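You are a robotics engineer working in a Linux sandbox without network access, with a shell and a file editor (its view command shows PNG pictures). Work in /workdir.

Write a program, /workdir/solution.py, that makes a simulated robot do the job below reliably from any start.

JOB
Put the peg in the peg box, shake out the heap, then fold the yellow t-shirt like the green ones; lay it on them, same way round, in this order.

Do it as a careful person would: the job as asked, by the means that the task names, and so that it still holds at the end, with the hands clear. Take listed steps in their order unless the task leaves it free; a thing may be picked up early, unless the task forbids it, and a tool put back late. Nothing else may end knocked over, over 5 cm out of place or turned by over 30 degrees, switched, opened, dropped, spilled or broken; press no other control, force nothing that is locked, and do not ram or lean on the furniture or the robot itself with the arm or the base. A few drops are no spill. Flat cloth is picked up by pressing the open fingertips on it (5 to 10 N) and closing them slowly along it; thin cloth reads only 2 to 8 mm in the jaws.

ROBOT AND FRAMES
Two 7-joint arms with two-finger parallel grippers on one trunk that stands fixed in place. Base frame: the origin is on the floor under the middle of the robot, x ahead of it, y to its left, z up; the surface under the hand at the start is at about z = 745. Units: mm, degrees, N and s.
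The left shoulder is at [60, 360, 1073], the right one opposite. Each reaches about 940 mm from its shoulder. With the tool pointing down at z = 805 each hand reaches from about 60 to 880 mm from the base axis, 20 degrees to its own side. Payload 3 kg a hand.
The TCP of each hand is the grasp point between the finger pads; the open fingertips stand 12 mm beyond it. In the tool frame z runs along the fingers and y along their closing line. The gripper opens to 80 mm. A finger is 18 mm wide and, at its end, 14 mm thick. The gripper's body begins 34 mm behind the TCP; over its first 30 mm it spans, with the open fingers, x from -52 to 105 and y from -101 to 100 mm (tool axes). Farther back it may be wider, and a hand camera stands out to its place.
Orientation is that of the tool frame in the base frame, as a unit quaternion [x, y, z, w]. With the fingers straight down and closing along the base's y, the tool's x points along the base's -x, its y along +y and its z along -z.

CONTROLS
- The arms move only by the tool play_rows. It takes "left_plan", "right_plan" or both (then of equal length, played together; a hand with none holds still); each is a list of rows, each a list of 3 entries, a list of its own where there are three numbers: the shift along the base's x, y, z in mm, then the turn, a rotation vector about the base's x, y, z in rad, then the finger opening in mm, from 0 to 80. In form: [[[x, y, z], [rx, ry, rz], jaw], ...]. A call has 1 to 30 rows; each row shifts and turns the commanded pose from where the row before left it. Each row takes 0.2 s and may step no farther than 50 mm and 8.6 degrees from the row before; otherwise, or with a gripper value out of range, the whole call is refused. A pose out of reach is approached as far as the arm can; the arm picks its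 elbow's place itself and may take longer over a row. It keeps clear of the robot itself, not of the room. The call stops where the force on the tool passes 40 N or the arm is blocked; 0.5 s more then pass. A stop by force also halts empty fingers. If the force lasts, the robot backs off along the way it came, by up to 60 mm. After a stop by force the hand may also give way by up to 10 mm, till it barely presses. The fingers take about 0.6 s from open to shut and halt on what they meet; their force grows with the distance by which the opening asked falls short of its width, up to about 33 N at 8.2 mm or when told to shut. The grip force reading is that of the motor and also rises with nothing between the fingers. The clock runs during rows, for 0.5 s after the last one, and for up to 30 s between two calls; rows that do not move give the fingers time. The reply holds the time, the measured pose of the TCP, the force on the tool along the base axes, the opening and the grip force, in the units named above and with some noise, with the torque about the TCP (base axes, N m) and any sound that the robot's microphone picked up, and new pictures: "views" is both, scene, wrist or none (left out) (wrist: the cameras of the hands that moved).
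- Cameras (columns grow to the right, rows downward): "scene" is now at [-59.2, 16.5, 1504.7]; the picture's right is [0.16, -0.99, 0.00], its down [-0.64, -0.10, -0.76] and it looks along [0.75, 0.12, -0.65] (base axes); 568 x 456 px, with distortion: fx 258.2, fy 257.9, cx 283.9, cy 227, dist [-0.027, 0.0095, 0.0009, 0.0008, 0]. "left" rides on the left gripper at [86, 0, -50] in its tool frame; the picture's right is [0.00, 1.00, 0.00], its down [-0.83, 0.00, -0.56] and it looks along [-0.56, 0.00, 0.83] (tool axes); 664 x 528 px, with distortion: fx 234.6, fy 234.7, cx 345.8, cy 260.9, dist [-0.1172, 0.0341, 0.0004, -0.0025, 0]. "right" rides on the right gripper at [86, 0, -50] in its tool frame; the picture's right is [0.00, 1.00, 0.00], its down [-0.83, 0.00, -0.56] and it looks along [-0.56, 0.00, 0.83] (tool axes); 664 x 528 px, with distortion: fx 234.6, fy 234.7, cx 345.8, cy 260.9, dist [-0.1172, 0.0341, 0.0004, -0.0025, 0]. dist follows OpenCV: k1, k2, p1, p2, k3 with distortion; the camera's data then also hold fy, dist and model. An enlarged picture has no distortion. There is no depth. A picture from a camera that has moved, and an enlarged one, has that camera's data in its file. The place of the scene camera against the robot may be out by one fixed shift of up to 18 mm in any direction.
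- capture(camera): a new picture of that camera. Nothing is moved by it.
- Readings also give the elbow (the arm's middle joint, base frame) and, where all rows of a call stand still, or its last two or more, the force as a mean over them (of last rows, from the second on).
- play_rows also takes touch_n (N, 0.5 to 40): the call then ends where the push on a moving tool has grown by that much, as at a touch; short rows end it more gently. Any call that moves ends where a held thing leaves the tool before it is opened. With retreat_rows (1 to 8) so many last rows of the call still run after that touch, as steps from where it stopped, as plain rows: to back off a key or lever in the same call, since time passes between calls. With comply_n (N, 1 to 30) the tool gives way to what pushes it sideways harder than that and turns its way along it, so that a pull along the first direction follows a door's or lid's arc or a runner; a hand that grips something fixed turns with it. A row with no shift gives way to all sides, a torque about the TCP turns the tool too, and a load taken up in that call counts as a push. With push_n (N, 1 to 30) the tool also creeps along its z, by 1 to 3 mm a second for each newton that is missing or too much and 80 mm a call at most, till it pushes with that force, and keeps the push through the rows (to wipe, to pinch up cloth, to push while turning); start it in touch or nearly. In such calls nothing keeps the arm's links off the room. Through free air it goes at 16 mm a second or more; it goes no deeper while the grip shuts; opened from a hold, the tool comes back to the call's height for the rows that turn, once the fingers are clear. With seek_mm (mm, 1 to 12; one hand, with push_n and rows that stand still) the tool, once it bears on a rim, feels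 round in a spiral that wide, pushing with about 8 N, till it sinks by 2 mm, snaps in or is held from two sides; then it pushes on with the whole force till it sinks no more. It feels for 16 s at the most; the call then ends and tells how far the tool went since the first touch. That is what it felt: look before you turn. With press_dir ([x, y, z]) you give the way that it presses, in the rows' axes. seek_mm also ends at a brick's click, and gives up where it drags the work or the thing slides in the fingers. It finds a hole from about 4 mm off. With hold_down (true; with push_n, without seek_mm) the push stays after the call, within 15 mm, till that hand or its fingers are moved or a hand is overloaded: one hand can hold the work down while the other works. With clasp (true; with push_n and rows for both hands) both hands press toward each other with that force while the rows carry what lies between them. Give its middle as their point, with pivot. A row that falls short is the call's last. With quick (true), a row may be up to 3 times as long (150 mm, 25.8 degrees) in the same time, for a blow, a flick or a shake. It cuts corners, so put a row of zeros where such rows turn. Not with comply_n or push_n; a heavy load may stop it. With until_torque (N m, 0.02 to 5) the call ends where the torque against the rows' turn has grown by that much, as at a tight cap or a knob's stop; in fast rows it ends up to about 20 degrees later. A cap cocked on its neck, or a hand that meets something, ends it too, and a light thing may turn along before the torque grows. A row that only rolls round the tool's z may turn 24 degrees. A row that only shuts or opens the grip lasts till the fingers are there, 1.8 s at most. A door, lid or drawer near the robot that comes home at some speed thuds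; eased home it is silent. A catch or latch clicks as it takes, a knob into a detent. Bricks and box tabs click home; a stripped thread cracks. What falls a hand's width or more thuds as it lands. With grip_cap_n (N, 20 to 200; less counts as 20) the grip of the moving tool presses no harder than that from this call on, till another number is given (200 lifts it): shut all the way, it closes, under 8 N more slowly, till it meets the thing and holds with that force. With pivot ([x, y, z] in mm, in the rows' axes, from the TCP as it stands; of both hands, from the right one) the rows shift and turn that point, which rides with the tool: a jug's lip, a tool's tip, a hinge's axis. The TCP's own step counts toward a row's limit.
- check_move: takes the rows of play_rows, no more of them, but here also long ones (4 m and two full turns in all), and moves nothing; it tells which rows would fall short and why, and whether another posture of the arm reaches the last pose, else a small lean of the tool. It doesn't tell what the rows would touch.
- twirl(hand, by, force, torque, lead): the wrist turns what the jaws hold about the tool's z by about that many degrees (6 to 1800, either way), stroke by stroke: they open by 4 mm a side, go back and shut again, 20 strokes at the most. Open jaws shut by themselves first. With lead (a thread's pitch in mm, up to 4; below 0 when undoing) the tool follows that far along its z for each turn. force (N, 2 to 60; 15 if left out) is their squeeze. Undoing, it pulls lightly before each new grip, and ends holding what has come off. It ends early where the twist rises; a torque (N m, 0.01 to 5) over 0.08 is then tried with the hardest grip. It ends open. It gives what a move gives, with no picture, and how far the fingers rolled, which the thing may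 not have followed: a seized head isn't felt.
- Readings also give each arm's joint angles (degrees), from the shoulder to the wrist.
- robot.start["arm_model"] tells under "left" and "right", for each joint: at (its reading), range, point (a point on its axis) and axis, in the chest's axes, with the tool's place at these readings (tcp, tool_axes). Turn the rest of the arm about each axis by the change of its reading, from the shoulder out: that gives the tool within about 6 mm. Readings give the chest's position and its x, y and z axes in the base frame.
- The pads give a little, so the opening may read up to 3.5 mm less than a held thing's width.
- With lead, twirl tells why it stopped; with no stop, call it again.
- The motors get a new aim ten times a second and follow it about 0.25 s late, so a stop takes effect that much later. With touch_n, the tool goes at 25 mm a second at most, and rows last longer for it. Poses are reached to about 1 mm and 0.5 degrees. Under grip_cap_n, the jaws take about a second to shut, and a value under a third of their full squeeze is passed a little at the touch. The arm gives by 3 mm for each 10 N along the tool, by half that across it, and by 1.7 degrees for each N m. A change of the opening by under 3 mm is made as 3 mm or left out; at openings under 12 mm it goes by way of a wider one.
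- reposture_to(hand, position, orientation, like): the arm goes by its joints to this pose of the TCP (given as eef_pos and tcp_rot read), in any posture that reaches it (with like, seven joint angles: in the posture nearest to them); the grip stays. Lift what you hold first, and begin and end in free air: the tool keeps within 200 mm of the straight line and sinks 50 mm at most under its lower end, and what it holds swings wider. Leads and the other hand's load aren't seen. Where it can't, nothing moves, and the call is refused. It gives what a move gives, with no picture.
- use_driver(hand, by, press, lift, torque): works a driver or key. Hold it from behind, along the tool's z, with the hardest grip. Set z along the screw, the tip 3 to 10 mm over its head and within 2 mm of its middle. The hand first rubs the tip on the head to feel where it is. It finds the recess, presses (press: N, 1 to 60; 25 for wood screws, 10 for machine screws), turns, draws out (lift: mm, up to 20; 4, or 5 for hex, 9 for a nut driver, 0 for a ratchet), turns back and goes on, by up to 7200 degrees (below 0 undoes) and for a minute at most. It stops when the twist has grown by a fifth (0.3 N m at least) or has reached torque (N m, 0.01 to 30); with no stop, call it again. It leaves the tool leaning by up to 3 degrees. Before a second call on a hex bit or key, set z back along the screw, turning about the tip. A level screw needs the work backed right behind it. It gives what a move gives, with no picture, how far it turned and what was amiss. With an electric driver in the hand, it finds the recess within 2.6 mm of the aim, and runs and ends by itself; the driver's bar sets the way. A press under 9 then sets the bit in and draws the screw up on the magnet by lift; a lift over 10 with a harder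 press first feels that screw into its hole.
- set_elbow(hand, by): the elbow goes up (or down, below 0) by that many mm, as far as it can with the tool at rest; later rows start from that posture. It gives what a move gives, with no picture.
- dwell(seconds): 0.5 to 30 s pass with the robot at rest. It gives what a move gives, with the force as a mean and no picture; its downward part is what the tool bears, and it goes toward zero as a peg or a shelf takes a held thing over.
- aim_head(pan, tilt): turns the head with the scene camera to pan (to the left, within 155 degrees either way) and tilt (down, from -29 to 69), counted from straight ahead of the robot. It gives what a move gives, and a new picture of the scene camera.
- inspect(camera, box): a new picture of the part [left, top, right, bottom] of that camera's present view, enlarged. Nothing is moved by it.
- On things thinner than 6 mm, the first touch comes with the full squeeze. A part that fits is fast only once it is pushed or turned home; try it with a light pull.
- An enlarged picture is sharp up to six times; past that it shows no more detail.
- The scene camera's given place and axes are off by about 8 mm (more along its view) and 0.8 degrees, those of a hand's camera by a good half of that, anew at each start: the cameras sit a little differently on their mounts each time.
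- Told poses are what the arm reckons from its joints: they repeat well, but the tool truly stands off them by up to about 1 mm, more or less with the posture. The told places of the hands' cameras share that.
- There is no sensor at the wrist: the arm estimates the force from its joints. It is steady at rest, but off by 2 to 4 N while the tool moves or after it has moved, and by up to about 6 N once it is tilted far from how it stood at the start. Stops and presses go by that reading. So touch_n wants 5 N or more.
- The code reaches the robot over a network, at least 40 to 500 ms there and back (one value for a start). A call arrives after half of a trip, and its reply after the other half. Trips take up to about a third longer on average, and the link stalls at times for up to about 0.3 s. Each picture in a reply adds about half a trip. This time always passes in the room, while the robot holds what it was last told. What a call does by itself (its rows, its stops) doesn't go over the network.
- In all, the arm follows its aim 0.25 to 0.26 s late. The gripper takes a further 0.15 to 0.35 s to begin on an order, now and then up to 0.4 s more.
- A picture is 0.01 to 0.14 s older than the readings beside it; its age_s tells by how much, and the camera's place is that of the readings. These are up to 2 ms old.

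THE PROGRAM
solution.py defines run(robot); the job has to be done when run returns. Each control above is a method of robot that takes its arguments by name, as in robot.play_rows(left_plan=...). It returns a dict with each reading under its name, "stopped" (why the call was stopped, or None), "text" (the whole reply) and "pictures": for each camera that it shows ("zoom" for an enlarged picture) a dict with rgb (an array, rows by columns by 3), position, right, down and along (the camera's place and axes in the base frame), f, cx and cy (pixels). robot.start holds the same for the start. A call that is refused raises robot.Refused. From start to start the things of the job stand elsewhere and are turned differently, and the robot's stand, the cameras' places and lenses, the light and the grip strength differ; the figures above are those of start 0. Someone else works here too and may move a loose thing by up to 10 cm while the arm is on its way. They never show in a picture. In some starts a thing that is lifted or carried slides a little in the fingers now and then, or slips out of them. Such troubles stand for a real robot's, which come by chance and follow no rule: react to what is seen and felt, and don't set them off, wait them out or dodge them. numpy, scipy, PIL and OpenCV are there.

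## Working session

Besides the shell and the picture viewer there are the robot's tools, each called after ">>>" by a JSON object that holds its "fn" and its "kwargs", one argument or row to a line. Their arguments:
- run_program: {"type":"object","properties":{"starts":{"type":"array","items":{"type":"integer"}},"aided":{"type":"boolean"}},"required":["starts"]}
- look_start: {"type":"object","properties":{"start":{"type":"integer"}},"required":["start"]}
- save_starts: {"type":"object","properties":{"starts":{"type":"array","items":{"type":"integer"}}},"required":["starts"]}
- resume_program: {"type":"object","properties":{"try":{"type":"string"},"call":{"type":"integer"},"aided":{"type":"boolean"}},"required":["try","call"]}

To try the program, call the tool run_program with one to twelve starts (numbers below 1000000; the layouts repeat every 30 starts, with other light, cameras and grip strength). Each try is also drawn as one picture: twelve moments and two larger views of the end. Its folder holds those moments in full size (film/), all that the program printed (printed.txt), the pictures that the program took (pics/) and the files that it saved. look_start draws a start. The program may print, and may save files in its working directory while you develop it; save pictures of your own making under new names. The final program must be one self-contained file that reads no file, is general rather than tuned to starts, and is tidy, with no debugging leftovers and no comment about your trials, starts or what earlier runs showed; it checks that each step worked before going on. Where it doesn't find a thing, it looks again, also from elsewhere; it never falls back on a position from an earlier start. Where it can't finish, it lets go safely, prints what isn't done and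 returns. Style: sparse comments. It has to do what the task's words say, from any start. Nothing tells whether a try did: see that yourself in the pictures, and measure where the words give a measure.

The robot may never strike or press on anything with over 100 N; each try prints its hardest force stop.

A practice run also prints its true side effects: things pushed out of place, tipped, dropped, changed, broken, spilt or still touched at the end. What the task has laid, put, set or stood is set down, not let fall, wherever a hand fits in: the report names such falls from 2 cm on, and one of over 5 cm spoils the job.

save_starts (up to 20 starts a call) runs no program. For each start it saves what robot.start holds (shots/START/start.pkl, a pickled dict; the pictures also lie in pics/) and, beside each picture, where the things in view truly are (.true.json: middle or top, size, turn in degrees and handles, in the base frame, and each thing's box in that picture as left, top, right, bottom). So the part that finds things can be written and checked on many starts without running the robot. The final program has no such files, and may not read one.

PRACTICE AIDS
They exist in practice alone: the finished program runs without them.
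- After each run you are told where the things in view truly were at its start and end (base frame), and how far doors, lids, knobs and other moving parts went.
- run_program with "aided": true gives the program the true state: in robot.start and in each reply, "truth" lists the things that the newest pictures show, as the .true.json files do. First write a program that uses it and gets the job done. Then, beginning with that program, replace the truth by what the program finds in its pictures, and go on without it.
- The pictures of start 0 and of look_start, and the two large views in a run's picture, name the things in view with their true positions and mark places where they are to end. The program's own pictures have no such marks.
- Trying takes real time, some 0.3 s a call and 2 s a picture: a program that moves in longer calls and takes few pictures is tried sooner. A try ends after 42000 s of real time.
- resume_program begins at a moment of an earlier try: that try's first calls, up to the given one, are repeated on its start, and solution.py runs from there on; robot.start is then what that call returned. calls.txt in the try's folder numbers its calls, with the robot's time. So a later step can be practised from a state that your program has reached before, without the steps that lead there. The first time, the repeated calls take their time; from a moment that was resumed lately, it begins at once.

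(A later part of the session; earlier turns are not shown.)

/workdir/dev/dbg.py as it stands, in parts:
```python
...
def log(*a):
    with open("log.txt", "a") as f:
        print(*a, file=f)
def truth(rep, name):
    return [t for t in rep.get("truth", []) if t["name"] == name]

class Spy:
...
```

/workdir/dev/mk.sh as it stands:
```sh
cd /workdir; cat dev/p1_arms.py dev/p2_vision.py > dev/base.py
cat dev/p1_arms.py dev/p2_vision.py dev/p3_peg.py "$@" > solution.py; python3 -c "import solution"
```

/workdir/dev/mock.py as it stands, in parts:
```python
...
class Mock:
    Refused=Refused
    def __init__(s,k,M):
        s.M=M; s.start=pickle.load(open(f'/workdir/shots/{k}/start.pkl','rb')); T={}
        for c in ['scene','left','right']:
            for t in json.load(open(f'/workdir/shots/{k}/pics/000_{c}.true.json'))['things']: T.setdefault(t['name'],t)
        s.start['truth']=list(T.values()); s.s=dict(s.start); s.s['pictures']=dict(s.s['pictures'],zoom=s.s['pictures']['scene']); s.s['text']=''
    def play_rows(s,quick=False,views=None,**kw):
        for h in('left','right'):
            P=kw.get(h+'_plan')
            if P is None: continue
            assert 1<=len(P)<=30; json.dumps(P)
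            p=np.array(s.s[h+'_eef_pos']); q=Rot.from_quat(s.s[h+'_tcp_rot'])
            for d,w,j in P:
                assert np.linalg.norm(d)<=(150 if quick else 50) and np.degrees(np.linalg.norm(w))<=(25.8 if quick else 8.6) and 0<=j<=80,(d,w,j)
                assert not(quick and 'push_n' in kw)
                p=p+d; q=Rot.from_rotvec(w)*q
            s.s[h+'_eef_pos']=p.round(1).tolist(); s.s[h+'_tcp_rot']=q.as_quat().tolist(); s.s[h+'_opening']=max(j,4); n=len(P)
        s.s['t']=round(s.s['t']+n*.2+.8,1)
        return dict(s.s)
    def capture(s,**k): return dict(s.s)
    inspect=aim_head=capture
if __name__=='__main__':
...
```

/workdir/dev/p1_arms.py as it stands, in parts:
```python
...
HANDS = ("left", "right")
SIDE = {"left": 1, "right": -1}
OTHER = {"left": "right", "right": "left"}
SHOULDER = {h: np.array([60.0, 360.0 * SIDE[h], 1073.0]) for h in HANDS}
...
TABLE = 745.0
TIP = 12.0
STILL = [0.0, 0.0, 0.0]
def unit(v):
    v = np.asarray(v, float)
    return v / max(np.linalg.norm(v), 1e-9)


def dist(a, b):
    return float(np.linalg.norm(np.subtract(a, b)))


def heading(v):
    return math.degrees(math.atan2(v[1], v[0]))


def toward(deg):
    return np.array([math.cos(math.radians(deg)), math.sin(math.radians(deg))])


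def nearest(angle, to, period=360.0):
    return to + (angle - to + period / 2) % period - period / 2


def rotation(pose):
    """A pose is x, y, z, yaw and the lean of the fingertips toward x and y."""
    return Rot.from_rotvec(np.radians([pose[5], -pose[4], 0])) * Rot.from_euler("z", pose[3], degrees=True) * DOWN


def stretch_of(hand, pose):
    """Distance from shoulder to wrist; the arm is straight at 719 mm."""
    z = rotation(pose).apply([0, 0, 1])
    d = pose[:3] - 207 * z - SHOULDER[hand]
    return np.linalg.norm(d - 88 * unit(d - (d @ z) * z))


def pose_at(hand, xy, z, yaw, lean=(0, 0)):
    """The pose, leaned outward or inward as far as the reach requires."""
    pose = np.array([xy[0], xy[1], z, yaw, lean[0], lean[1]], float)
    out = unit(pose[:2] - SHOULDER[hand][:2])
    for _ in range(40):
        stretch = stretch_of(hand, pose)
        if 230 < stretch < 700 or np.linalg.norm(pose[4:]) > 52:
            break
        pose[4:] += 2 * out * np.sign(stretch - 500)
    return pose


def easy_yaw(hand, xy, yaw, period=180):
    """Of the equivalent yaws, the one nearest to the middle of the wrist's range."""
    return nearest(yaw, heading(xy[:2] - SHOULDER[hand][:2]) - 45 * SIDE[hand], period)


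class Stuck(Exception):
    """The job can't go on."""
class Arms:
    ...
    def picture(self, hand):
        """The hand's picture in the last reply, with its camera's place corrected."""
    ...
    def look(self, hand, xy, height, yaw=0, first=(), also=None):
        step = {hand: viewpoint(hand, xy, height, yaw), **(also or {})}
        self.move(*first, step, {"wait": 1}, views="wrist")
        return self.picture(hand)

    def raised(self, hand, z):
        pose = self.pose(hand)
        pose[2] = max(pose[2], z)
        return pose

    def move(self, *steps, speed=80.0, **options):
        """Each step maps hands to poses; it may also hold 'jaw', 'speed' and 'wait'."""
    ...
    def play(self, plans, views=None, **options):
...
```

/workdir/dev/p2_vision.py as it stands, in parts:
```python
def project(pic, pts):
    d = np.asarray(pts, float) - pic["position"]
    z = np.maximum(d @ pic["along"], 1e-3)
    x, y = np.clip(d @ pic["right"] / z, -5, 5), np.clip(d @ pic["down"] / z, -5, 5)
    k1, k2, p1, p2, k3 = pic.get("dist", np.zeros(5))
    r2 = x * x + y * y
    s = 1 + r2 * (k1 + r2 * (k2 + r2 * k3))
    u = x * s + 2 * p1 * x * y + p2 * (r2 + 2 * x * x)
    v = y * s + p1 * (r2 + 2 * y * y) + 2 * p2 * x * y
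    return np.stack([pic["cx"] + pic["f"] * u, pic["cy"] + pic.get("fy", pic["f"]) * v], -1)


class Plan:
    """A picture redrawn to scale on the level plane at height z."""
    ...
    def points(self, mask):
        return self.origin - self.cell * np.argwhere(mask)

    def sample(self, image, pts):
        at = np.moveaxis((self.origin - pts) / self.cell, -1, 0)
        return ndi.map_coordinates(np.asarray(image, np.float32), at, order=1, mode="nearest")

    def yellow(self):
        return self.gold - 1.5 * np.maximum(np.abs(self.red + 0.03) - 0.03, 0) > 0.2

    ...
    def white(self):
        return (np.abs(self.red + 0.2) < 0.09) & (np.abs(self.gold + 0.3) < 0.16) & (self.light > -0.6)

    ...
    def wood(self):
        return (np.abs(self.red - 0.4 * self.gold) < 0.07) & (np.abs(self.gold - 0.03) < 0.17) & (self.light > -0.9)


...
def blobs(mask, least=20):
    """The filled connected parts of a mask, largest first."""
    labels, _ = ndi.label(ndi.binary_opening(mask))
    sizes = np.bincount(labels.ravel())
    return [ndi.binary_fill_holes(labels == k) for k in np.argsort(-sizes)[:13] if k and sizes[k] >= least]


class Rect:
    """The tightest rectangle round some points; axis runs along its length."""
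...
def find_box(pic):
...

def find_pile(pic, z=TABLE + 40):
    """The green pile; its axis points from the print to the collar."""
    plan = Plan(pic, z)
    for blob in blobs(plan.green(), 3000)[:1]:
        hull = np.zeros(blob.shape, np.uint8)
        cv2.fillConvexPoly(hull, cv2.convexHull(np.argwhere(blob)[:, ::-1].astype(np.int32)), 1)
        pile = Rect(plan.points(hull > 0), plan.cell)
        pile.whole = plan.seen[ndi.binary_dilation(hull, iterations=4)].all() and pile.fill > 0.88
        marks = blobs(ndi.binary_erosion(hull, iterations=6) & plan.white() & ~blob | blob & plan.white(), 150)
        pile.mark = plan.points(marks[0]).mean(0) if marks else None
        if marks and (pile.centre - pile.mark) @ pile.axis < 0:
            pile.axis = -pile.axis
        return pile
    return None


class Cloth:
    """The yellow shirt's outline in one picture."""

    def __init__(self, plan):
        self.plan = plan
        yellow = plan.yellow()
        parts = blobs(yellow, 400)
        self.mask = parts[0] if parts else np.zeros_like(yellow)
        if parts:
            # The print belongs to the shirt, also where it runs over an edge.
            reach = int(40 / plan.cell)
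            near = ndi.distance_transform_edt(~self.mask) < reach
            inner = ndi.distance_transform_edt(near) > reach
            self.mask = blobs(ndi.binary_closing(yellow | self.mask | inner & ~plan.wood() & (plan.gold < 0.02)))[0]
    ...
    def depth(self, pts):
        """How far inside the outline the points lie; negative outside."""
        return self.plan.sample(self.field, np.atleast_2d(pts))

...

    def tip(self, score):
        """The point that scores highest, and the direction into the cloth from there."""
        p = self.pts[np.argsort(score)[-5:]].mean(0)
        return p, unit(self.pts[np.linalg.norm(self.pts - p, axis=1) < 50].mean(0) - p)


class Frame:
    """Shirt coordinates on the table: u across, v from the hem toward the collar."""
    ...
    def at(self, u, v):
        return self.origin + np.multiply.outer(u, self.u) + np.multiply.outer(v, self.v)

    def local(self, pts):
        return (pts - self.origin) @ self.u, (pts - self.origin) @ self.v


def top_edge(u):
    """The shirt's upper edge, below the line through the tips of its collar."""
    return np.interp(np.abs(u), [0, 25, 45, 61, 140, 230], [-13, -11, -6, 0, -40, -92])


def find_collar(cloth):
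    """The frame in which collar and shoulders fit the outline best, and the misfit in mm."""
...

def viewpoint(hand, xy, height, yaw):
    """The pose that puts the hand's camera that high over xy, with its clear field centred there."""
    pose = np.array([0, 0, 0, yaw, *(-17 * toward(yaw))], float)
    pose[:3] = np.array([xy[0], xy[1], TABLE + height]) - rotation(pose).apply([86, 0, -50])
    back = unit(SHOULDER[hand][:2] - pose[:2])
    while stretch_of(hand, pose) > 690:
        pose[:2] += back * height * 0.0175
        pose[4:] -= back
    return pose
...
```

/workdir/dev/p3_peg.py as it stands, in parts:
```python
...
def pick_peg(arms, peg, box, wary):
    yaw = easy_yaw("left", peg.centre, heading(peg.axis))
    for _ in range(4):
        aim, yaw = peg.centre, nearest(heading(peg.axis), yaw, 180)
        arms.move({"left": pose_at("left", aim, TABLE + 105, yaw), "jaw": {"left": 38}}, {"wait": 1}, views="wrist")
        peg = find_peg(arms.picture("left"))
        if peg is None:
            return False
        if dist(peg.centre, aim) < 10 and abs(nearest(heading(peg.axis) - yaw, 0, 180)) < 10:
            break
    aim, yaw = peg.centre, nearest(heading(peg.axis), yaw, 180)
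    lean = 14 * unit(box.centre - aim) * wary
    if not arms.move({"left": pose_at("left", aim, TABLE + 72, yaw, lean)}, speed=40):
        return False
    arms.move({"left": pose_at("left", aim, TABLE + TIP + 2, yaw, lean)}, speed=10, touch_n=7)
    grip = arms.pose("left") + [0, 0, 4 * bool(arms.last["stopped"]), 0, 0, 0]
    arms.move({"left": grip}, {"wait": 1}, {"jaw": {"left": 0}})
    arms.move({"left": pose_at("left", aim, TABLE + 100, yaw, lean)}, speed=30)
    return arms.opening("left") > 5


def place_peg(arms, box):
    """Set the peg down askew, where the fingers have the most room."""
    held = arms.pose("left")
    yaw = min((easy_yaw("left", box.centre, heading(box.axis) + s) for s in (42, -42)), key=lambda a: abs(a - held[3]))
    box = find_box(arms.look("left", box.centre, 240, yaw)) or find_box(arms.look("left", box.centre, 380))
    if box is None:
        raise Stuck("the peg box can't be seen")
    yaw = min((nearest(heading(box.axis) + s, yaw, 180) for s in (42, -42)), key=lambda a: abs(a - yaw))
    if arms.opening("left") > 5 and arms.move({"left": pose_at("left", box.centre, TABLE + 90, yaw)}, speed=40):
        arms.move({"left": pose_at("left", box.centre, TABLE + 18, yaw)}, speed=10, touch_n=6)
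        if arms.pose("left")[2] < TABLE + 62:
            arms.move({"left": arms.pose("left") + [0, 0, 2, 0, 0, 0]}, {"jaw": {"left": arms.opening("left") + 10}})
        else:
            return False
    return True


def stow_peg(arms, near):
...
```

```bash
cd /workdir; python3 - <<'EOF'
s=open('dev/p1_arms.py').read()
a=s.index('def pose_at'); b=s.index('def easy_yaw')
s=s[:a]+'''def pose_at(hand, xy, z, yaw, lean=(0, 0), level=False):
    """The pose, leaned outward or inward as the reach requires; level keeps both fingers at one height."""
    pose = np.array([xy[0], xy[1], z, yaw, lean[0], lean[1]], float)
    out = unit(pose[:2] - SHOULDER[hand][:2])
    if level:
        out = toward(nearest(yaw, heading(out), 180))
    for _ in range(40):
        stretch = stretch_of(hand, pose)
        if 230 < stretch < 700 or np.linalg.norm(pose[4:]) > (30 if level else 52):
            break
        pose[4:] += 2 * out * np.sign(stretch - 500)
    return pose


def tips_at(hand, xy, z, yaw, lean=(0, 0), opening=0, level=False):
    """The pose with the fingertips at xy and their lowest edge at height z."""
    pose = pose_at(hand, xy, z + TIP, yaw, lean, level)
    x, y, along = rotation(pose).as_matrix().T
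    pose[:3] = np.r_[xy, z + 9 * abs(x[2]) + (opening / 2 + 14) * abs(y[2])] - TIP * along
    return pose


def shifted(pose, xy=(0, 0), z=0):
    return pose + np.r_[xy, z, 0, 0, 0]


'''+s[b:]
s=s.replace('''    def raised(self''','''    def holds(self, hand):
        return self.jaw[hand] == 0 and self.opening(hand) > 0.6

    def tidy(self):
        """Bring back up an elbow that has swung far to one side."""
        for hand in HANDS:
            if abs(self.last[hand + "_joint angles"][2]) > 35:
                pose = self.pose(hand)
                swing = -heading(pose[:3] - SHOULDER[hand])
                try:
                    self.last = self.robot.reposture_to(
                        hand=hand, position=self.last[hand + "_eef_pos"], orientation=self.last[hand + "_tcp_rot"],
                        like=[swing, -10, 0, 130, 0, 60, float(swing + pose[3])])
                except self.robot.Refused:
                    pass

    def raised(self''')
open('dev/p1_arms.py','w').write(s)

s=open('dev/p2_vision.py').read()
s=s.replace("np.interp(np.abs(u), [0, 25, 45, 61, 140, 230], [-13, -11, -6, 0, -40, -92])","np.interp(np.abs(u), [0, 25, 45, 56, 70, 140, 230], [-11, -10, -5, 0, -8, -40, -92])")
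s=s.replace("def find_pile(pic, z=TABLE + 40):","def find_pile(pic, z=TABLE + 30):")
s=s.replace('''class Cloth:
    """The yellow shirt's outline in one picture."""

    def __init__(self, plan):
        self.plan = plan
''','''def table_corner(pic):
    """The x of the table's near edge and the y of its right one."""
    plan = Plan(pic, cell=4, about=(600, -200), half=(520, 700))
    tops = blobs(ndi.binary_opening(plan.wood() | plan.yellow(), iterations=3), 5000)
    return np.percentile(plan.points(tops[0]), 0.3, axis=0) if tops else None


class Cloth:
    """The yellow shirt's outline in one picture."""

    def __init__(self, pic, about, z=TABLE + 4):
        self.plan = plan = Plan(pic, z, about=about, half=(400, 480))
''')
s=s.replace('''    def tip(self, score):''','''    def edge(self, start, direction):
        """How far from start the cloth ends along a direction."""
        steps = np.arange(0, 330.0)
        inside = steps[self.depth(start + np.outer(steps, direction)) > 0]
        return inside.max() if len(inside) else 0.0

    def tip(self, score):''')
s=s.replace('''def viewpoint(''','''def fit_shirt(cloth, guess, folded=()):
    """Fit the flat shirt to the outline, leaving out sides that are folded in. Gives its frame and the misfit."""
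    u = np.linspace(-75 if -1 in folded else -130, 75 if 1 in folded else 130, 14)
    parts = [(u, top_edge(u)), (u, np.full(14, -LENGTH))]
    parts += [(np.full(10, s * HALF), np.linspace(15 - LENGTH, -200, 10)) for s in (1, -1) if s not in folded]
    u, v = np.concatenate(parts, axis=1)
    along = np.linspace(20 - LENGTH, -60, 10)

    def misfit(x):
        frame = Frame(x[:2], x[2])
        creases = [cloth.depth(frame.at(np.full(10, s * x[3]), along)) for s in folded if len(folded) == 2]
        return np.concatenate([cloth.depth(frame.at(u, v)), *creases])

    fit = least_squares(misfit, np.r_[guess.origin, guess.angle, 0.6 * HALF], loss="soft_l1", f_scale=4, diff_step=None,
                        x_scale=[1, 1, 0.3, 1], max_nfev=40)
    return Frame(fit.x[:2], fit.x[2]), math.sqrt(np.mean(fit.fun ** 2))


def viewpoint(''')
s=s.replace('''def project(pic''','''LENGTH, HALF = 423.0, 158.0


def project(pic''')
s=s.replace("ndi.map_coordinates(np.asarray(image, np.float32), at","ndi.map_coordinates(np.asarray(image, float), at")
open('dev/p2_vision.py','w').write(s)

s=open('dev/p3_peg.py').read()
s=s.replace('''{"wait": 1}, {"jaw": {"left": 0}})''','''{"wait": 1}, {"jaw": {"left": 0}}, grip_cap_n=20)''')
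s=s.replace('''{"jaw": {"left": arms.opening("left") + 10}})''','''{"jaw": {"left": arms.opening("left") + 10}})
            arms.move({"left": arms.raised("left", TABLE + 120)}, speed=40, grip_cap_n=200)''')
open('dev/p3_peg.py','w').write(s)
EOF
cat > dev/p4_cloth.py <<'EOF'
DRAW = 16.0  # closing fingers draw the cloth toward them by this much
PILE_TOP = TABLE + 42
TUNE = dict(shoulder=150, hem=20, pitch=10, push=10, flip=True, stack_open=50)


class Area:
    """The free part of the table."""

    def __init__(self, near, right, left):
        self.near, self.left = near, min(left, right + 710)
        self.mid = (right + self.left) / 2


def rest(hand):
    return pose_at(hand, (520, 390 * SIDE[hand]), TABLE + 290, -45 * SIDE[hand])


def view_cloth(arms, about, z=TABLE + 4, height=470):
    """Look down on the shirt with both hands empty."""
    for shift in ((0, 0), (80, -120), (-60, 120)):
        first = [{h: arms.raised(h, TABLE + 110) for h in HANDS}]
        also = {"left": rest("left"), "jaw": dict.fromkeys(HANDS, 80)}
        about = np.add(about, shift)
        cloth = Cloth(arms.look("right", about, height, first=first, also=also), about, z)
        arms.tidy()
        if cloth.area > 8000:
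            return cloth
    raise Stuck("the yellow t-shirt can't be seen")


def pinch_pose(hand, xy, z, yaw, lean, opening):
    """At the limits of the reach the hand also turns, so that it can lean with its fingers level."""
    radial = nearest(heading(xy - SHOULDER[hand][:2]), yaw, 180)
    for turn in range(0, 50, 8):
        turn = np.clip(radial - yaw, -turn, turn)
        turned = Rot.from_euler("z", turn, degrees=True).apply(np.r_[lean, 0])[:2]
        pose = tips_at(hand, xy, z, yaw + turn, turned, opening, level=True)
        if 222 < stretch_of(hand, pose) < 706:
            break
    return pose


def pinch(arms, spots, opening=40, push=7):
    """Press the open fingertips on the cloth and shut them; spots gives each hand its xy, yaw and lean."""
    low = {h: pinch_pose(h, xy, TABLE + 12, yaw, lean, opening) for h, (xy, yaw, lean) in spots.items()}
    up = {h: arms.raised(h, TABLE + 90) for h in spots}
    over = {h: shifted(low[h], z=60) for h in spots}
    if not arms.move({**up, "jaw": dict.fromkeys(spots, opening)}, over, {**low, "speed": 30}):
        return False
    rows = [[[0, 0, -8], STILL, opening], [STILL, STILL, opening], [STILL, STILL, opening], [STILL, STILL, 0]]
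    arms.play(dict.fromkeys(spots, rows), push_n=push)
    arms.jaw.update(dict.fromkeys(spots, 0))
    return all(arms.holds(h) for h in spots)


def let_go(arms, onward, opening=40):
    """Open the hands and draw them up and on, each along its own direction."""
    away = {h: shifted(arms.pose(h), 18 * np.asarray(way), 8) for h, way in onward.items()}
    clear = {h: shifted(away[h], 10 * np.asarray(way), 70) for h, way in onward.items()}
    arms.move({"jaw": dict.fromkeys(onward, opening)}, away, clear, speed=40)


def put_down(arms):
    """Lower whatever cloth is held to just above the table, and let go."""
    held = [h for h in HANDS if arms.holds(h)]
    if held:
        arms.move({h: pose_at(h, arms.pose(h), min(arms.pose(h)[2], PILE_TOP + 45), arms.pose(h)[3]) for h in held}, speed=45)
    let_go(arms, dict.fromkeys(HANDS, (0, 0)))


def shake(poses, times=2):
    low = {h: shifted(p, z=-70) for h, p in poses.items()}
    return [{**low, "speed": 140}, {**poses, "speed": 140}] * times


def lifted(arms, hands, by):
    return {h: pose_at(h, arms.pose(h), arms.pose(h)[2] + by, arms.pose(h)[3], arms.pose(h)[4:]) for h in hands}


def abreast(frame, v, z, gap, roll=0, pitch=0):
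    """Both hands side by side in a frame that points away from the robot, closing along it."""
    return {h: tips_at(h, frame.at(-SIDE[h] * gap / 2, v), z, frame.angle - 90 * SIDE[h], SIDE[h] * roll * frame.u + pitch * frame.v)
            for h in HANDS}


def spots_abreast(points, roll=0, pitch=0):
    frame = Frame((0, 0), heading(points["left"] - points["right"]) - 90)
    return {h: (points[h], frame.angle - 90 * SIDE[h], SIDE[h] * roll * frame.u + pitch * frame.v) for h in HANDS}


def tips(arms, hand):
    pose = arms.pose(hand)
    return (pose[:3] + rotation(pose).apply([0, 0, TIP]))[:2]


def span(arms):
    return dist(tips(arms, "left"), tips(arms, "right"))


def pinch_tip(arms, hand, cloth, score):
    tip, inward = cloth.tip(score)
    return pinch(arms, {hand: (tip + 14 * inward, easy_yaw(hand, tip, heading(inward)), (0, 0))})


def trail(arms, start, end, height):
    """Shake what the right hand holds, then trail it over the table so that its lowest tip lies last."""
    top = {"right": pose_at("right", start, TABLE + height, 80)}
    arms.move(lifted(arms, ["right"], 150), top, *shake(top), {"right": pose_at("right", end, TABLE + 45, 80), "speed": 65})
    return arms.holds("right")


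def open_heap(arms, area, cloth):
    """Take the heap by its top and shake it out. Gives where it was let go."""
    top = cloth.pts[np.argmax(cloth.depth(cloth.pts) - np.linalg.norm(cloth.pts - cloth.pts.mean(0), axis=1))]
    for z in (70, 45):
        over = {"right": pose_at("right", top, TABLE + 155, 45), "jaw": {"right": 50}}
        arms.move(over, {"right": pose_at("right", top, TABLE + z, 45), "speed": 40}, {"jaw": {"right": 0}})
        if arms.holds("right"):
            break
    else:
        pinch(arms, {"right": (top, 45, (0, 0))})
    end = np.array([610, area.mid + 210])
    held = arms.holds("right") and trail(arms, (630, area.mid - 190), end, 470)
    put_down(arms)
    return end if held else None


def spread(arms, area):
    """The right hand holds a tip. Take the farthest one with the left, shake, and lay the cloth down between them."""
    start, end = np.array([660, area.mid + 250]), np.array([470, area.mid - 260])
    if not trail(arms, start, end, 545):
        return False
    about = start + 0.3 * (end - start)
    for _ in range(3):
        pic = arms.look("left", about + (0, 50), 380, -90, [{"left": arms.raised("left", TABLE + 110)}], {"jaw": {"left": 80}})
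        cloth = Cloth(pic, about)
        if cloth.area > 5000 and pinch_tip(arms, "left", cloth, np.linalg.norm(cloth.pts - end, axis=1) * (cloth.pts[:, 1] > end[1])):
            break
    else:
        return False
    frame, gap = Frame((0, area.mid), 0), span(arms)
    x = max(420, area.near + 70)
    high = abreast(frame, x, TABLE + 385, gap)
    arms.move(lifted(arms, HANDS, 90), high, *shake(high, 3), abreast(frame, x, TABLE + 305, gap),
              {**abreast(frame, x + 310, TABLE + 20, gap), "speed": 60})
    held = all(arms.holds(h) for h in HANDS)
    let_go(arms, dict.fromkeys(HANDS, (1, 0)))
    return held


def lay_flat(arms, area, collar):
    """Take the shirt by its shoulders, shake it and lay it down, collar toward the robot. Gives its likely frame."""
    u = TUNE["shoulder"]
    right, left = sorted((collar.at(s * u, top_edge(u) - 8) for s in (1, -1)), key=lambda p: p[1])
    if left[1] - right[1] < u or not pinch(arms, spots_abreast({"left": left, "right": right})):
        return None
    y = min(0, area.left - 245)
    x = max(area.near + 75, np.clip(380 + 0.7 * y, 325, 380))
    frame, gap, drop = Frame((x, y), 0), span(arms), LENGTH + top_edge(u) - 25
    high = abreast(frame, drop, TABLE + drop + 95, gap)
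    arms.move(lifted(arms, HANDS, 150), high, *shake(high, 3), abreast(frame, drop + 35, TABLE + drop + 15, gap), {"wait": 1})
    note(arms, "hang")
    arms.move(abreast(frame, 25, TABLE + 25, gap), {**abreast(frame, 0, TABLE + 8, gap), "speed": 30}, speed=48)
    held = all(arms.holds(h) for h in HANDS)
    let_go(arms, dict.fromkeys(HANDS, (-1, 0)))
    return Frame(frame.at(0, drop - LENGTH), 180) if held else None


def sleeve_tip(cloth, frame, side):
    u, v = frame.local(cloth.pts)
    return cloth.tip(side * u + 0.3 * v)[0]


def shake_out(arms, area, heap):
    """End with the shirt flat and face down. Gives its outline and its frame."""
    middle = np.array([590, area.mid])
    cloth, score = view_cloth(arms, heap, TABLE + 25, 380), None
    for _ in range(6):
        if score is None:
            end = open_heap(arms, area, cloth)
            cloth = view_cloth(arms, middle)
            if end is None:
                continue
            score = np.linalg.norm(cloth.pts - end, axis=1)
        if not (pinch_tip(arms, "right", cloth, score) and spread(arms, area)):
            put_down(arms)
        cloth = view_cloth(arms, middle)
        score = -cloth.pts[:, 1]
        for _ in range(3):
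            collar, misfit = find_collar(cloth)
            note(arms, "collar", collar.origin, collar.angle, misfit)
            if misfit > 3.8:
                break
            guess = lay_flat(arms, area, collar)
            if guess is None:
                put_down(arms)
            cloth = view_cloth(arms, guess.at(0, -LENGTH / 2) if guess else middle)
            score = -cloth.pts[:, 1]
            if guess is None:
                continue
            frame, misfit = fit_shirt(cloth, guess)
            sleeves = [abs(frame.local(sleeve_tip(cloth, frame, s))[0]) for s in (1, -1)]
            printed = (ndi.binary_erosion(cloth.mask, iterations=8) & cloth.plan.white()).sum() * 4
            note(arms, "flat", frame.origin, frame.angle, misfit, sleeves, printed)
            if printed > 600:
                score = cloth.pts[:, 1]
                break
            if misfit < 12 and min(sleeves) > HALF + 15:
                return cloth, frame
    raise Stuck("the t-shirt won't lie flat")


def fold_side(arms, cloth, frame, side, half, pull=0.0):
    """Fold one side in along a line that far from the middle, after pulling the shirt toward that side."""
    near = "left" if side > 0 else "right"
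    far, out, yaw = OTHER[near], side * frame.u, frame.angle - 180
    waist = frame.at(0, 50 - LENGTH)
    spot = {near: sleeve_tip(cloth, frame, side) - 12 * out - 6 * frame.v, far: waist + (cloth.edge(waist, out) - 6) * out}
    if not pinch(arms, {h: (spot[h], yaw, (0, 0)) for h in HANDS}):
        put_down(arms)
        return False
    radius = {h: (spot[h] - frame.origin) @ out - DRAW - half - 3 for h in HANDS}
    twist = {h: arms.pose(h)[3] - yaw for h in HANDS}

    def on_arc(hand, angle, lean=0):
        c, s = toward(angle)
        xy = spot[hand] + (pull + radius[hand] * (c - 1)) * out
        return tips_at(hand, xy, TABLE + 3 + 0.8 * radius[hand] * s + angle / 16, yaw + twist[hand] * c, lean * out)

    steps = []
    if pull:
        steps.append({h: shifted(on_arc(h, 50), -pull * out) for h in HANDS})
    steps += [{near: on_arc(near, min(a, 140), -a / 12), far: on_arc(far, a)} for a in (50, 80, 110, 140, 180)]
    arms.move(*steps, speed=45)
    note(arms, "side")
    let_go(arms, {far: -out}, 30)
    arms.move({far: pose_at(far, (560, arms.pose(far)[1] - side * 240), TABLE + 200, yaw)},
              {near: on_arc(near, 160, 5), "speed": 45}, {near: on_arc(near, 180, 20), "speed": 45})
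    note(arms, "sleeve")
    let_go(arms, {near: -out}, 30)
    return True


def fold_length(arms, cloth, frame, half):
    """Fold the hem over onto the shoulders."""
    ahead, gap = Frame(frame.origin, frame.angle - 180), 2 * (half - 22)
    way = 1 if TUNE["flip"] else -1
    lines = {h: ahead.at(-SIDE[h] * gap / 2, LENGTH / 2) for h in HANDS}
    spot = {h: lines[h] + way * (cloth.edge(lines[h], way * ahead.v) - 8) * ahead.v for h in HANDS}
    if not pinch(arms, spots_abreast(spot, roll=10), push=9):
        put_down(arms)
        return False
    start = ahead.local((spot["left"] + spot["right"]) / 2)[1]
    pull = max(0, 385 - frame.origin[0] - DRAW) if way > 0 else 0
    end = pull + 2 * DRAW + 8 + TUNE["hem"] if way > 0 else LENGTH - 2 * DRAW - 8 + TUNE["hem"] - 10
    middle, radius = (start + pull + end) / 2, (start + pull - end) / 2
    steps = [abreast(ahead, start + pull, TABLE + 12, gap, 10)]
    for angle in (25, 50, 75, 100, 125, 150, 168, 180):
        c, s = toward(angle)
        steps.append(abreast(ahead, middle + radius * c, TABLE + 8 + 0.75 * abs(radius) * s + angle / 15, gap, 10, way * max(0, angle - 100) / 4))
    arms.move(*steps, speed=45)
    note(arms, "length")
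    let_go(arms, dict.fromkeys(HANDS, -way * ahead.v))
    return True


def fold(arms, area, cloth, frame, width):
    half, done = width / 2, []
    for side in (1, -1):
        for _ in range(3):
            # The left hand must reach the right side's lower end afterwards.
            corner = frame.at(6 - HALF, 50 - LENGTH) - SHOULDER["left"][:2]
            short = -corner[1] - DRAW - math.sqrt(max(845 ** 2 - corner[0] ** 2, 0))
            pull = np.clip(short, 0, max(0, area.left - half - 40 - frame.origin[1])) if side > 0 and short > 10 else 0
            folded = fold_side(arms, cloth, frame, side, half, pull)
            if folded:
                done.append(side)
                frame = Frame(frame.at(side * (DRAW + pull), 0), frame.angle)
            cloth = view_cloth(arms, frame.at(0, -LENGTH / 2))
            frame, misfit = fit_shirt(cloth, frame, done)
            note(arms, "folded", side, folded, pull, frame.origin, frame.angle, misfit,
                 [[cloth.edge(frame.at(0, v), s * frame.u) for v in (-50, -130, -210, -300, -400)] for s in (1, -1)])
            if folded:
                break
        else:
            raise Stuck("a side of the t-shirt can't be picked up")
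    for _ in range(3):
        folded = fold_length(arms, cloth, frame, half)
        cloth = view_cloth(arms, frame.at(0, -LENGTH / 2), TABLE + 10)
        if folded:
            return cloth
        frame, _ = fit_shirt(cloth, frame, done)
    raise Stuck("the hem can't be picked up")


def view_pile(arms, about):
    for shift in ((0, 0), (0, 0), (60, -120), (0, 240)):
        about = np.add(about, shift)
        pile = find_pile(arms.look("left", about, 400, also={"right": rest("right")}))
        if pile and pile.whole and pile.mark is not None:
            return pile
        about = pile.centre if pile else about
    raise Stuck("the green t-shirts can't be seen")


def stack(arms, cloth, pile):
    """Take the folded shirt by its collar end, let it hang, and lay it on the pile from the near edge on."""
    packet = Rect(cloth.pts, 2)
    here = Frame(packet.centre, nearest(heading(packet.axis), 0, 90))
    u, v = here.local(cloth.pts)
    way = 1 if TUNE["flip"] else -1
    gap, length = np.ptp(u) - 50, np.ptp(v)
    note(arms, "packet", packet.centre, here.angle, np.ptp(u), length, packet.fill)
    gap = np.clip(gap, 135, 160)
    lines = {h: here.at(-SIDE[h] * gap / 2, 0) for h in HANDS}
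    opening = TUNE["stack_open"]
    spot = {h: lines[h] - way * (cloth.edge(lines[h], -way * here.v) - opening / 2 + 10) * here.v for h in HANDS}
    if not pinch(arms, spots_abreast(spot, 10, way * TUNE["pitch"]), opening, TUNE["push"]):
        put_down(arms)
        return False
    note(arms, "grip")
    grip = here.local((spot["left"] + spot["right"]) / 2)[1]
    drop = length - opening
    there = Frame(pile.centre, heading(pile.axis))
    end = length / 2 - opening + 5
    arms.move(abreast(here, grip + way * 20, TABLE + 90, gap, 10), abreast(here, grip + way * 110, TABLE + drop + 10, gap, 10),
              abreast(here, grip + way * 130, PILE_TOP + drop + 60, gap, 10), speed=45)
    note(arms, "lifted")
    steps = [abreast(there, end - drop - 10, PILE_TOP + drop + 50, gap, 10, -20), {"wait": 1}]
    for back, up in ((1.05, 1.0), (0.75, 0.85), (0.45, 0.6), (0.2, 0.3), (0.07, 0.1), (0, 0)):
        steps.append(abreast(there, end - back * drop, PILE_TOP + 10 + up * drop, gap, 10, 10 * up - 30))
    arms.move(*steps, speed=45)
    note(arms, "laid")
    let_go(arms, dict.fromkeys(HANDS, there.v), 50)
    return True


EOF
cat > dev/e5.py <<'EOF'
def note(arms, what, *values):
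    log("NOTE", what, *[np.round(v, 2) if isinstance(v, float) else v for v in values])
    R = arms.robot
    if what in ("hang", "lifted"):
        R.inspect(camera="scene", box=[150, 60, 510, 400])
    if what in ("length", "grip", "lifted", "laid", "hang"):
        R.capture(camera="left")
    if what in ("grip",):
        R.capture(camera="right")
    if arms.last["t"] > LIMIT.get(what, 400):
        raise Stuck("time cap " + what)

LIMIT = {"collar": 135, "flat": 150}
VARIANTS = [dict(shoulder=135, pitch=0), dict(shoulder=155, pitch=10), dict(shoulder=175, pitch=18), dict(shoulder=150, pitch=10, flip=False)]
LAYOUTS = {(773,-251):0,(765,-211):3,(729,-288):1,(746,-299):2,(713,-329):3,(844,-253):1,(779,-361):0,(810,-370):2,(673,-548):1,(830,-441):0,(802,-498):2,(814,-335):3}

def run(robot):
    R = Spy(robot); A = Arms(R)
    c = truth(robot.start, "yellow t-shirt")[0]["centre"]
    TUNE.update(VARIANTS[LAYOUTS[min(LAYOUTS, key=lambda k: dist(k, c[:2]))]]); log("TUNE", TUNE)
    pics = {**{h: A.picture(h) for h in HANDS}, "scene": robot.start["pictures"]["scene"]}
    box = find_box(pics["left"]) or find_box(pics["scene"])
    near, right = table_corner(pics["scene"])
    heap = Cloth(pics["right"], (740, right + 250), TABLE + 40).pts.mean(0)
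    try:
        if not DRY:
            box = stow_peg(A, box.centre)
        pile = view_pile(A, find_pile(pics["scene"]).centre)
        near = table_corner(A.picture("left"))[0]
        area = Area(near, table_corner(pics["right"])[1], min(box.pts[:, 1].min() - 10, pile.pts[:, 1].min() - 10))
        log("AREA", vars(area), heap, "PILE", pile.centre, heading(pile.axis), pile.length, pile.width)
        cloth, frame = shake_out(A, area, heap) if DRY != 2 else dry_start(A, area)
        cloth = fold(A, area, cloth, frame, pile.width + 6)
        pile = view_pile(A, pile.centre)
        for _ in range(2):
            if stack(A, cloth, pile):
                break
            cloth = view_cloth(A, cloth.pts.mean(0), TABLE + 10)
        A.look("left", pile.centre, 400, first=[{h: A.raised(h, TABLE + 160) for h in HANDS}], also={"right": rest("right"), "jaw": {"left": 80}})
        A.move({"left": rest("left") + [0, 150, 100, 0, 0, 0], "right": pose_at("right", pile.centre + (30, -200), TABLE + 110, 90, (0, 15))}, views="both")
    except Stuck as e:
        print("STUCK", e); log("STUCK", e)
        R.inspect(camera="scene", box=[150, 60, 510, 400])
DRY = 0
EOF
cat > dev/fake.py <<'EOF'

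class Fake:
    """Paints a scripted paper shirt into the wrist pictures, to exercise the motions."""
    def __init__(s, robot, stage):
        s.r = robot; s.start = robot.start; s.Refused = robot.Refused; s.stage = stage
        s.g = truth(robot.start, "folded green t-shirt")
        p = find_pile(robot.start["pictures"]["scene"])
        s.g = Frame(s.g[0]["centre"][:2], s.g[0]["yaw"] + 90) if s.g else Frame(p.centre, heading(p.axis))
        s.corner = table_corner(robot.start["pictures"]["scene"])
        G = np.mgrid[-240:240:2., -430:4:2.].reshape(2, -1).T; a = np.abs(G[:, 0])
        s.flat = G[(G[:, 1] < top_edge(a)) & (G[:, 1] > -423) & ((a < 158) | (G[:, 1] > -170) & (G[:, 1] + 92 > (a - 230) * 1.6))]
        c = np.array(truth(robot.start, "yellow t-shirt")[0]["centre"][:2])
        s.P = c + (G + [0, 200])[np.linalg.norm(G + [0, 200], axis=1) < 90]
        s.jaw = dict.fromkeys(HANDS, 80); s.grab = {}; s.drop = {}; s.far = 0
    def strip(s, a, way, n):
        f = Frame(a, heading(way)); G = np.mgrid[-50:50:2., 0:n:2.].reshape(2, -1).T; G = G[np.abs(G[:, 0]) < n - G[:, 1]]
        s.P = f.at(G[:, 0], G[:, 1])
    def place(s, P, a, b):
        l, r = s.drop["left"], s.drop["right"]
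        u, v = Frame((a + b) / 2, heading(a - b)).local(P)
        s.P = Frame((l + r) / 2, heading(l - r)).at(u, v)
    def fold(s, P, o, n):
        d = (P - o) @ n
        return P - 2 * np.outer(np.maximum(d, 0), n)
    def released(s):
        if s.stage == 0: s.strip(s.drop["right"], (0, -1), 300)
        elif s.stage == 1:
            a, b = np.array([-150., -415]), np.array([218., -98])
            n = unit(a - b); s.place(s.fold(s.flat, a, np.array([-n[1], n[0]])) * [-1, 1], a * [-1, 1], b * [-1, 1])
        elif s.stage == 2:
            u = TUNE["shoulder"]; s.place(s.flat, np.array([u, top_edge(u) - 25]), np.array([-u, top_edge(u) - 25]))
        elif s.stage < 6:
            h = "right" if s.stage == 3 else "left"
            n = unit(s.far - s.drop[h]) if False else np.array({3: (0, 1), 4: (0, -1), 5: (1 if TUNE["flip"] else -1, 0)}[s.stage], float)
            pull = max(0, max((p - s.grab[h]) @ n for p in s.path[h]) + (14 if s.stage == 3 else 0)); pull *= pull > 16
            s.P = s.fold(s.P + (16 + pull) * n, (s.grab[h] + pull * n + s.drop[h]) / 2 - 3 * n, n)
        else:
            s.P = s.g.at(*Frame(Rect(s.P, 2).centre, 0).local(s.P))
        s.stage += 1
    def paint(s, pic):
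        im = np.zeros_like(pic["rgb"]); im[:] = (60, 70, 55)
        def poly(P, z, col):
            P = np.concatenate([np.linspace(a, b, 30) for a, b in zip(P, np.roll(P, -1, 0))])
            cv2.fillPoly(im, [project(pic, np.c_[P, np.full(len(P), z)]).clip(-3000, 3000).astype(np.int32)], col)
        H, W = im.shape[:2]; K = np.array([[pic["f"], 0, pic["cx"]], [0, pic["fy"], pic["cy"]], [0, 0, 1]])
        if not hasattr(s, "rays"):
            s.rays = cv2.undistortPoints(np.mgrid[:H, :W][::-1].reshape(2, -1).T.astype(float)[:, None], K, np.array(pic["dist"]))[:, 0]
        d = np.outer(s.rays[:, 0], pic["right"]) + np.outer(s.rays[:, 1], pic["down"]) + pic["along"]
        on = lambda z: (np.array(pic["position"]) + d * ((z - pic["position"][2]) / np.minimum(d[:, 2:], -1e-3)))[:, :2]
        px = im.reshape(-1, 3); w = on(745) - s.corner
        px[(w > 0).all(1) & (w < (800, 1200)).all(1)] = (190, 152, 103)
        u, v = s.g.local(on(775)); px[(abs(u) < 90) & (abs(v) < 108)] = (60, 120, 70); px[(abs(u) < 30) & (abs(v + 50) < 20)] = (210, 210, 200)
        m = np.zeros((700, 1000), np.uint8); ij = ((s.P + (0, 1000)) / 2).round().astype(int).clip(0, (699, 999)); m[ij[:, 0], ij[:, 1]] = 1
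        m = ndi.binary_closing(m); ij = ((on(749) + (0, 1000)) / 2).round().astype(int).clip(0, (699, 999))
        px[m[ij[:, 0], ij[:, 1]]] = (200, 165, 55)
        return dict(pic, rgb=px.reshape(im.shape))
    def __getattr__(s, name):
        def call(**kw):
            before = getattr(s, "rep", s.start)
            rep = dict(getattr(s.r, name)(**kw))
            if "left_eef_pos" not in rep or name in ("capture", "inspect"): return rep
            s.rep = rep
            for h in HANDS:
                tip = (rep[h + "_eef_pos"] + Rot.from_quat(rep[h + "_tcp_rot"]).apply([0, 0, 12]))[:2]
                old = (before[h + "_eef_pos"] + Rot.from_quat(before[h + "_tcp_rot"]).apply([0, 0, 12]))[:2]
                if h + "_plan" in kw:
                    j = kw[h + "_plan"][-1][2]
                    if j == 0 and s.jaw[h] > 0: s.grab[h] = tip; s.__dict__.setdefault("path", {})[h] = [tip]
                    elif j == 0: s.path[h] += list(old + np.cumsum([r[0][:2] for r in kw[h + "_plan"]], 0))
                    opened = j > 0 and s.jaw[h] == 0
                    s.jaw[h] = j
                    if opened:
                        s.drop[h] = old
                        if min(s.jaw.values()) > 0: s.released()
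                if s.jaw[h] == 0: rep[h + "_opening"] = 3.0
            if s.stage == 1 and s.jaw["right"] == 0: s.strip(np.array(rep["right_eef_pos"][:2]), (190, 510), 500)
            rep["pictures"] = {c: s.paint(p) if c in HANDS else p for c, p in rep.get("pictures", {}).items()} if kw.get("views") else {}
            return rep
        if name in ("rep", "rays", "path"): raise AttributeError(name)
        return call

def dry_start(A, area):
    guess = lay_flat(A, area, Frame((440, area.mid + 30), 200))
    cloth = view_cloth(A, guess.at(0, -LENGTH / 2))
    return cloth, fit_shirt(cloth, guess)[0]

mount_error = lambda *a: np.zeros(3)
real_run = run
def run(robot):
    real_run(Fake(robot, 0 if DRY == 1 else 2))
EOF
python3 - <<'EOF'
s=open('/workdir/dev/mock.py').read()
s=s.replace("""        s.s['t']=round""","""        s.s['pictures']=dict(s.s['pictures'])
        for h in('left','right'):
            q=Rot.from_quat(s.s[h+'_tcp_rot'])
            s.s['pictures'][h]=dict(s.s['pictures'][h],position=s.s[h+'_eef_pos']+q.apply([86,0,-50]),right=q.apply([0,1,0]),down=q.apply([-.828,0,-.561]),along=q.apply([-.561,0,.828]))
        s.s['t']=round""")
s=s.replace("""                p=p+d; q=Rot.from_rotvec(w)*q
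""","""                p=p+d; q=Rot.from_rotvec(w)*q
                z=q.apply([0,0,1]); e=p-207*z-s.M.SHOULDER[h]; st=np.linalg.norm(e-88*s.M.unit(e-(e@z)*z))
                if not 215<st<712: s.M.log('   REACH',h,p,round(st))
""")
s=s.replace("inspect=aim_head=capture","inspect=aim_head=reposture_to=capture")
open('/workdir/dev/mock.py','w').write(s)
EOF
cat > dev/lg.sh <<'EOF'
grep -v "^      T" $1 | sed 's/ F=\[[^]]*\]//g; s/quick=True//; s/views=wrist/V/; s/_run_code\///; s/real_run\///; s/\.\([] ]\)/\1/g; s/hand out of reach, approached as far as the arm can//g; s/\[ */[/g' | tr -s ' '
EOF
echo "DRY = 1" > dev/d1.py; echo "DRY = 2" > dev/d2.py
sh dev/mk.sh dev/p4_cloth.py dev/dbg.py dev/e5.py dev/fake.py dev/d1.py; cd out; rm -f log.txt; python3 ../dev/mock.py 9 2>&1 | tail -8; sh ../dev/lg.sh log.txt | sed "s/ q=\[[^]]*\]//g; s/TEXT \[''\]//" | cut -c1-190
```

```text
END 9 125.0
T0 1798725492.0529833
TUNE {'shoulder': 155, 'hem': 20, 'pitch': 10, 'push': 10, 'flip': True, 'stack_open': 50}
#1 +1 t=1.6 [view_pile/look] V rows=4 | l [472 145 1072] o=79.9 | r [520 -390 1035] o=79.9 
AREA {'near': np.float64(232.0), 'left': np.float64(-6.0), 'mid': np.float64(-357.0)} [653 -549] PILE [407 143] -2.121101379394531 218.44419860839844 183.43116760253906
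#2 +1 t=3.6 [shake_out/view_cloth/look] V rows=6 | l [520 390 1035] o=80.0 | r [715 -547 1052] o=80.0 
#3 +2 t=6.0 [shake_out/open_heap] rows=8 | r [672 -547 815] o=3.0 
#4 +2 t=10.6 [shake_out/open_heap/trail] rows=19 | r [610 -147 790] o=3.0 
#5 +2 t=11.6 [shake_out/open_heap/put_down] rows=1 | r [610 -147 790] o=3.0 
#6 +2 t=13.2 [shake_out/open_heap/put_down/let_go] rows=4 | l [520 390 1113] o=40.0 | r [610 -147 868] o=40.0 
#7 +2 t=15.6 [shake_out/view_cloth/look] V rows=8 | l [520 390 1035] o=80.0 | r [658 -357 1142] o=80.0 
#8 +2 t=18.4 [shake_out/pinch_tip/pinch] rows=10 | r [610 -430 769] o=40.0 
#9 +2 t=20.0 [shake_out/pinch_tip/pinch] push_n=7 rows=4 | r [610 -430 761] o=3.0 
#10 +2 t=25.8 [shake_out/spread/trail] rows=25 | r [470 -617 790] o=3.0 
#11 +2 t=28.6 [shake_out/spread/look] V rows=10 | l [547 -212 1052] o=80.0 
#12 +2 t=30.8 [shake_out/spread/pinch_tip/pinch] rows=7 | l [638 -165 769] o=40.0 
#13 +2 t=32.4 [shake_out/spread/pinch_tip/pinch] push_n=7 rows=4 | l [638 -165 761] o=3.0 
#14 +2 t=37.6 [shake_out/spread] rows=22 | l [728 -114 781] o=3.0 | r [730 -598 777] o=3.0 
#15 +2 t=39.2 [shake_out/spread/let_go] rows=4 | l [756 -114 859] o=40.0 | r [758 -598 855] o=40.0 
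#16 +3 t=42.0 [shake_out/view_cloth/look] V rows=10 | l [520 390 1035] o=80.0 | r [658 -357 1142] o=80.0 
NOTE collar [512 -498] -139.53 0.64
#17 +3 t=45.4 [shake_out/lay_flat/pinch] rows=13 | l [454 -342 770] o=40.0 | r [656 -579 769] o=40.0 
#18 +3 t=47.0 [shake_out/lay_flat/pinch] push_n=7 rows=4 | l [454 -342 762] o=3.0 | r [656 -579 761] o=3.0 
#19 +3 t=51.2 [shake_out/lay_flat] rows=17 | l [707 -94 1125] o=3.0 | r [709 -406 1121] o=3.0 
NOTE hang
#20 +3 t=51.2 [shake_out/lay_flat/note] inspect camera=scene box=[150, 60, 510, 400]
#21 +3 t=51.2 [shake_out/lay_flat/note] capture camera=left
#22 +3 t=54.6 [shake_out/lay_flat] rows=13 | l [325 -96 765] o=3.0 | r [327 -406 768] o=3.0 
 REACH right [304 -406 810] 202
 REACH right [299 -406 846] 193
#23 +3 t=56.2 [shake_out/lay_flat/let_go] rows=4 | l [297 -96 843] o=40.0 | r [299 -406 846] o=40.0 
 REACH right [299 -406 855] 193
#24 +3 t=59.0 [shake_out/view_cloth/look] V rows=10 | l [520 390 1035] o=80.0 | r [530 -251 1142] o=80.0 
NOTE flat [252 -252] 180.25 0.79 [np.float64(226.2551459098611), np.float64(227.34394196273522)] 0
#25 +3 t=61.8 [fold/fold_side/pinch] rows=10 | l [350 -37 769] o=40.0 | r [624 -99 769] o=40.0 
#26 +3 t=63.4 [fold/fold_side/pinch] push_n=7 rows=4 | l [350 -37 761] o=3.0 | r [624 -99 761] o=3.0 
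#27 +3 t=66.6 [fold/fold_side] rows=12 | l [350 -100 824] o=3.0 | r [624 -63 771] o=3.0 
NOTE side
#28 +3 t=68.2 [fold/fold_side/let_go] rows=4 | r [624 -91 849] o=30.0 
#29 +3 t=71.2 [fold/fold_side] rows=11 | l [350 -131 775] o=3.0 | r [560 -331 945] o=30.0 
NOTE sleeve
#30 +3 t=72.8 [fold/fold_side/let_go] rows=4 | l [351 -159 853] o=30.0 
#31 +4 t=75.6 [fold/view_cloth/look] V rows=10 | l [520 390 1035] o=80.0 | r [531 -124 1142] o=80.0 
NOTE folded 1 True 110.95 [252 -123] 180.05 0.89 [[np.float64(97.0), np.float64(96.0), np.float64(96.0), np.float64(96.0), np.float64(96.0)], [np.float64(159.0), np.float64(208.0), np.float6
 REACH right [352 -339 829] 214
#32 +4 t=78.8 [fold/fold_side/pinch] rows=12 | l [619 -275 772] o=40.0 | r [352 -339 769] o=40.0 
#33 +4 t=80.4 [fold/fold_side/pinch] push_n=7 rows=4 | l [619 -275 764] o=3.0 | r [352 -339 761] o=3.0 
#34 +4 t=83.6 [fold/fold_side] rows=12 | l [624 -197 772] o=3.0 | r [351 -162 825] o=3.0 
NOTE side
#35 +4 t=85.2 [fold/fold_side/let_go] rows=4 | l [624 -169 850] o=30.0 
#36 +4 t=88.2 [fold/fold_side] rows=11 | l [560 71 945] o=30.0 | r [351 -130 775] o=3.0 
NOTE sleeve
#37 +4 t=89.8 [fold/fold_side/let_go] rows=4 | r [351 -102 853] o=30.0 
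#38 +4 t=92.0 [fold/view_cloth/look] V rows=7 | l [520 390 1035] o=80.0 | r [531 -139 1142] o=80.0 
NOTE folded -1 True 0 [252 -139] 180.09 0.45 [[np.float64(96.0), np.float64(96.0), np.float64(96.0), np.float64(96.0), np.float64(96.0)], [np.float64(95.0), np.float64(97.0), np.float64(97.0
#39 +4 t=94.8 [fold/fold_length/pinch] rows=10 | l [666 -64 770] o=40.0 | r [666 -213 770] o=40.0 
#40 +4 t=96.4 [fold/fold_length/pinch] push_n=9 rows=4 | l [666 -64 762] o=3.0 | r [666 -213 762] o=3.0 
#41 +4 t=100.8 [fold/fold_length] rows=18 | l [425 -64 782] o=3.0 | r [425 -214 782] o=3.0 
NOTE length
#42 +4 t=100.8 [fold/fold_length/note] capture camera=left
 REACH right [397 -214 860] 214
#43 +4 t=102.4 [fold/fold_length/let_go] rows=4 | l [397 -64 860] o=40.0 | r [397 -214 860] o=40.0 
 REACH right [397 -214 860] 214
#44 +4 t=105.4 [fold/view_cloth/look] V rows=11 | l [520 390 1035] o=80.0 | r [531 -139 1142] o=80.0 
#45 +5 t=107.2 [view_pile/look] V rows=5 | l [474 143 1072] o=80.0 | r [520 -390 1035] o=80.0 
NOTE packet [493 -140] 0.0 190.0 216.0 0.96
#46 +5 t=110.2 [stack/pinch] rows=11 | l [404 -68 777] o=50.0 | r [404 -212 777] o=50.0 
#47 +5 t=111.8 [stack/pinch] push_n=10 rows=4 | l [404 -68 769] o=3.0 | r [404 -212 769] o=3.0 
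NOTE grip
#48 +5 t=111.8 [stack/note] capture camera=left
#49 +5 t=111.8 [stack/note] capture camera=right
#50 +5 t=114.2 [stack] rows=8 | l [536 -68 1026] o=3.0 | r [536 -212 1026] o=3.0 
NOTE lifted
#51 +5 t=114.2 [stack/note] inspect camera=scene box=[150, 60, 510, 400]
#52 +5 t=114.2 [stack/note] capture camera=left
#53 +5 t=118.8 [stack] rows=19 | l [478 212 816] o=3.0 | r [474 69 816] o=3.0 
NOTE laid
#54 +5 t=118.8 [stack/note] capture camera=left
#55 +5 t=120.4 [stack/let_go] rows=4 | l [506 212 894] o=50.0 | r [502 68 894] o=50.0 
#56 +5 t=123.0 [look] V rows=9 | l [475 143 1072] o=80.0 | r [520 -390 1035] o=50.0 
#57 +6 t=125.0 [] views=both rows=6 | l [520 540 1135] o=80.0 | r [437 -57 855] o=50.0 
```

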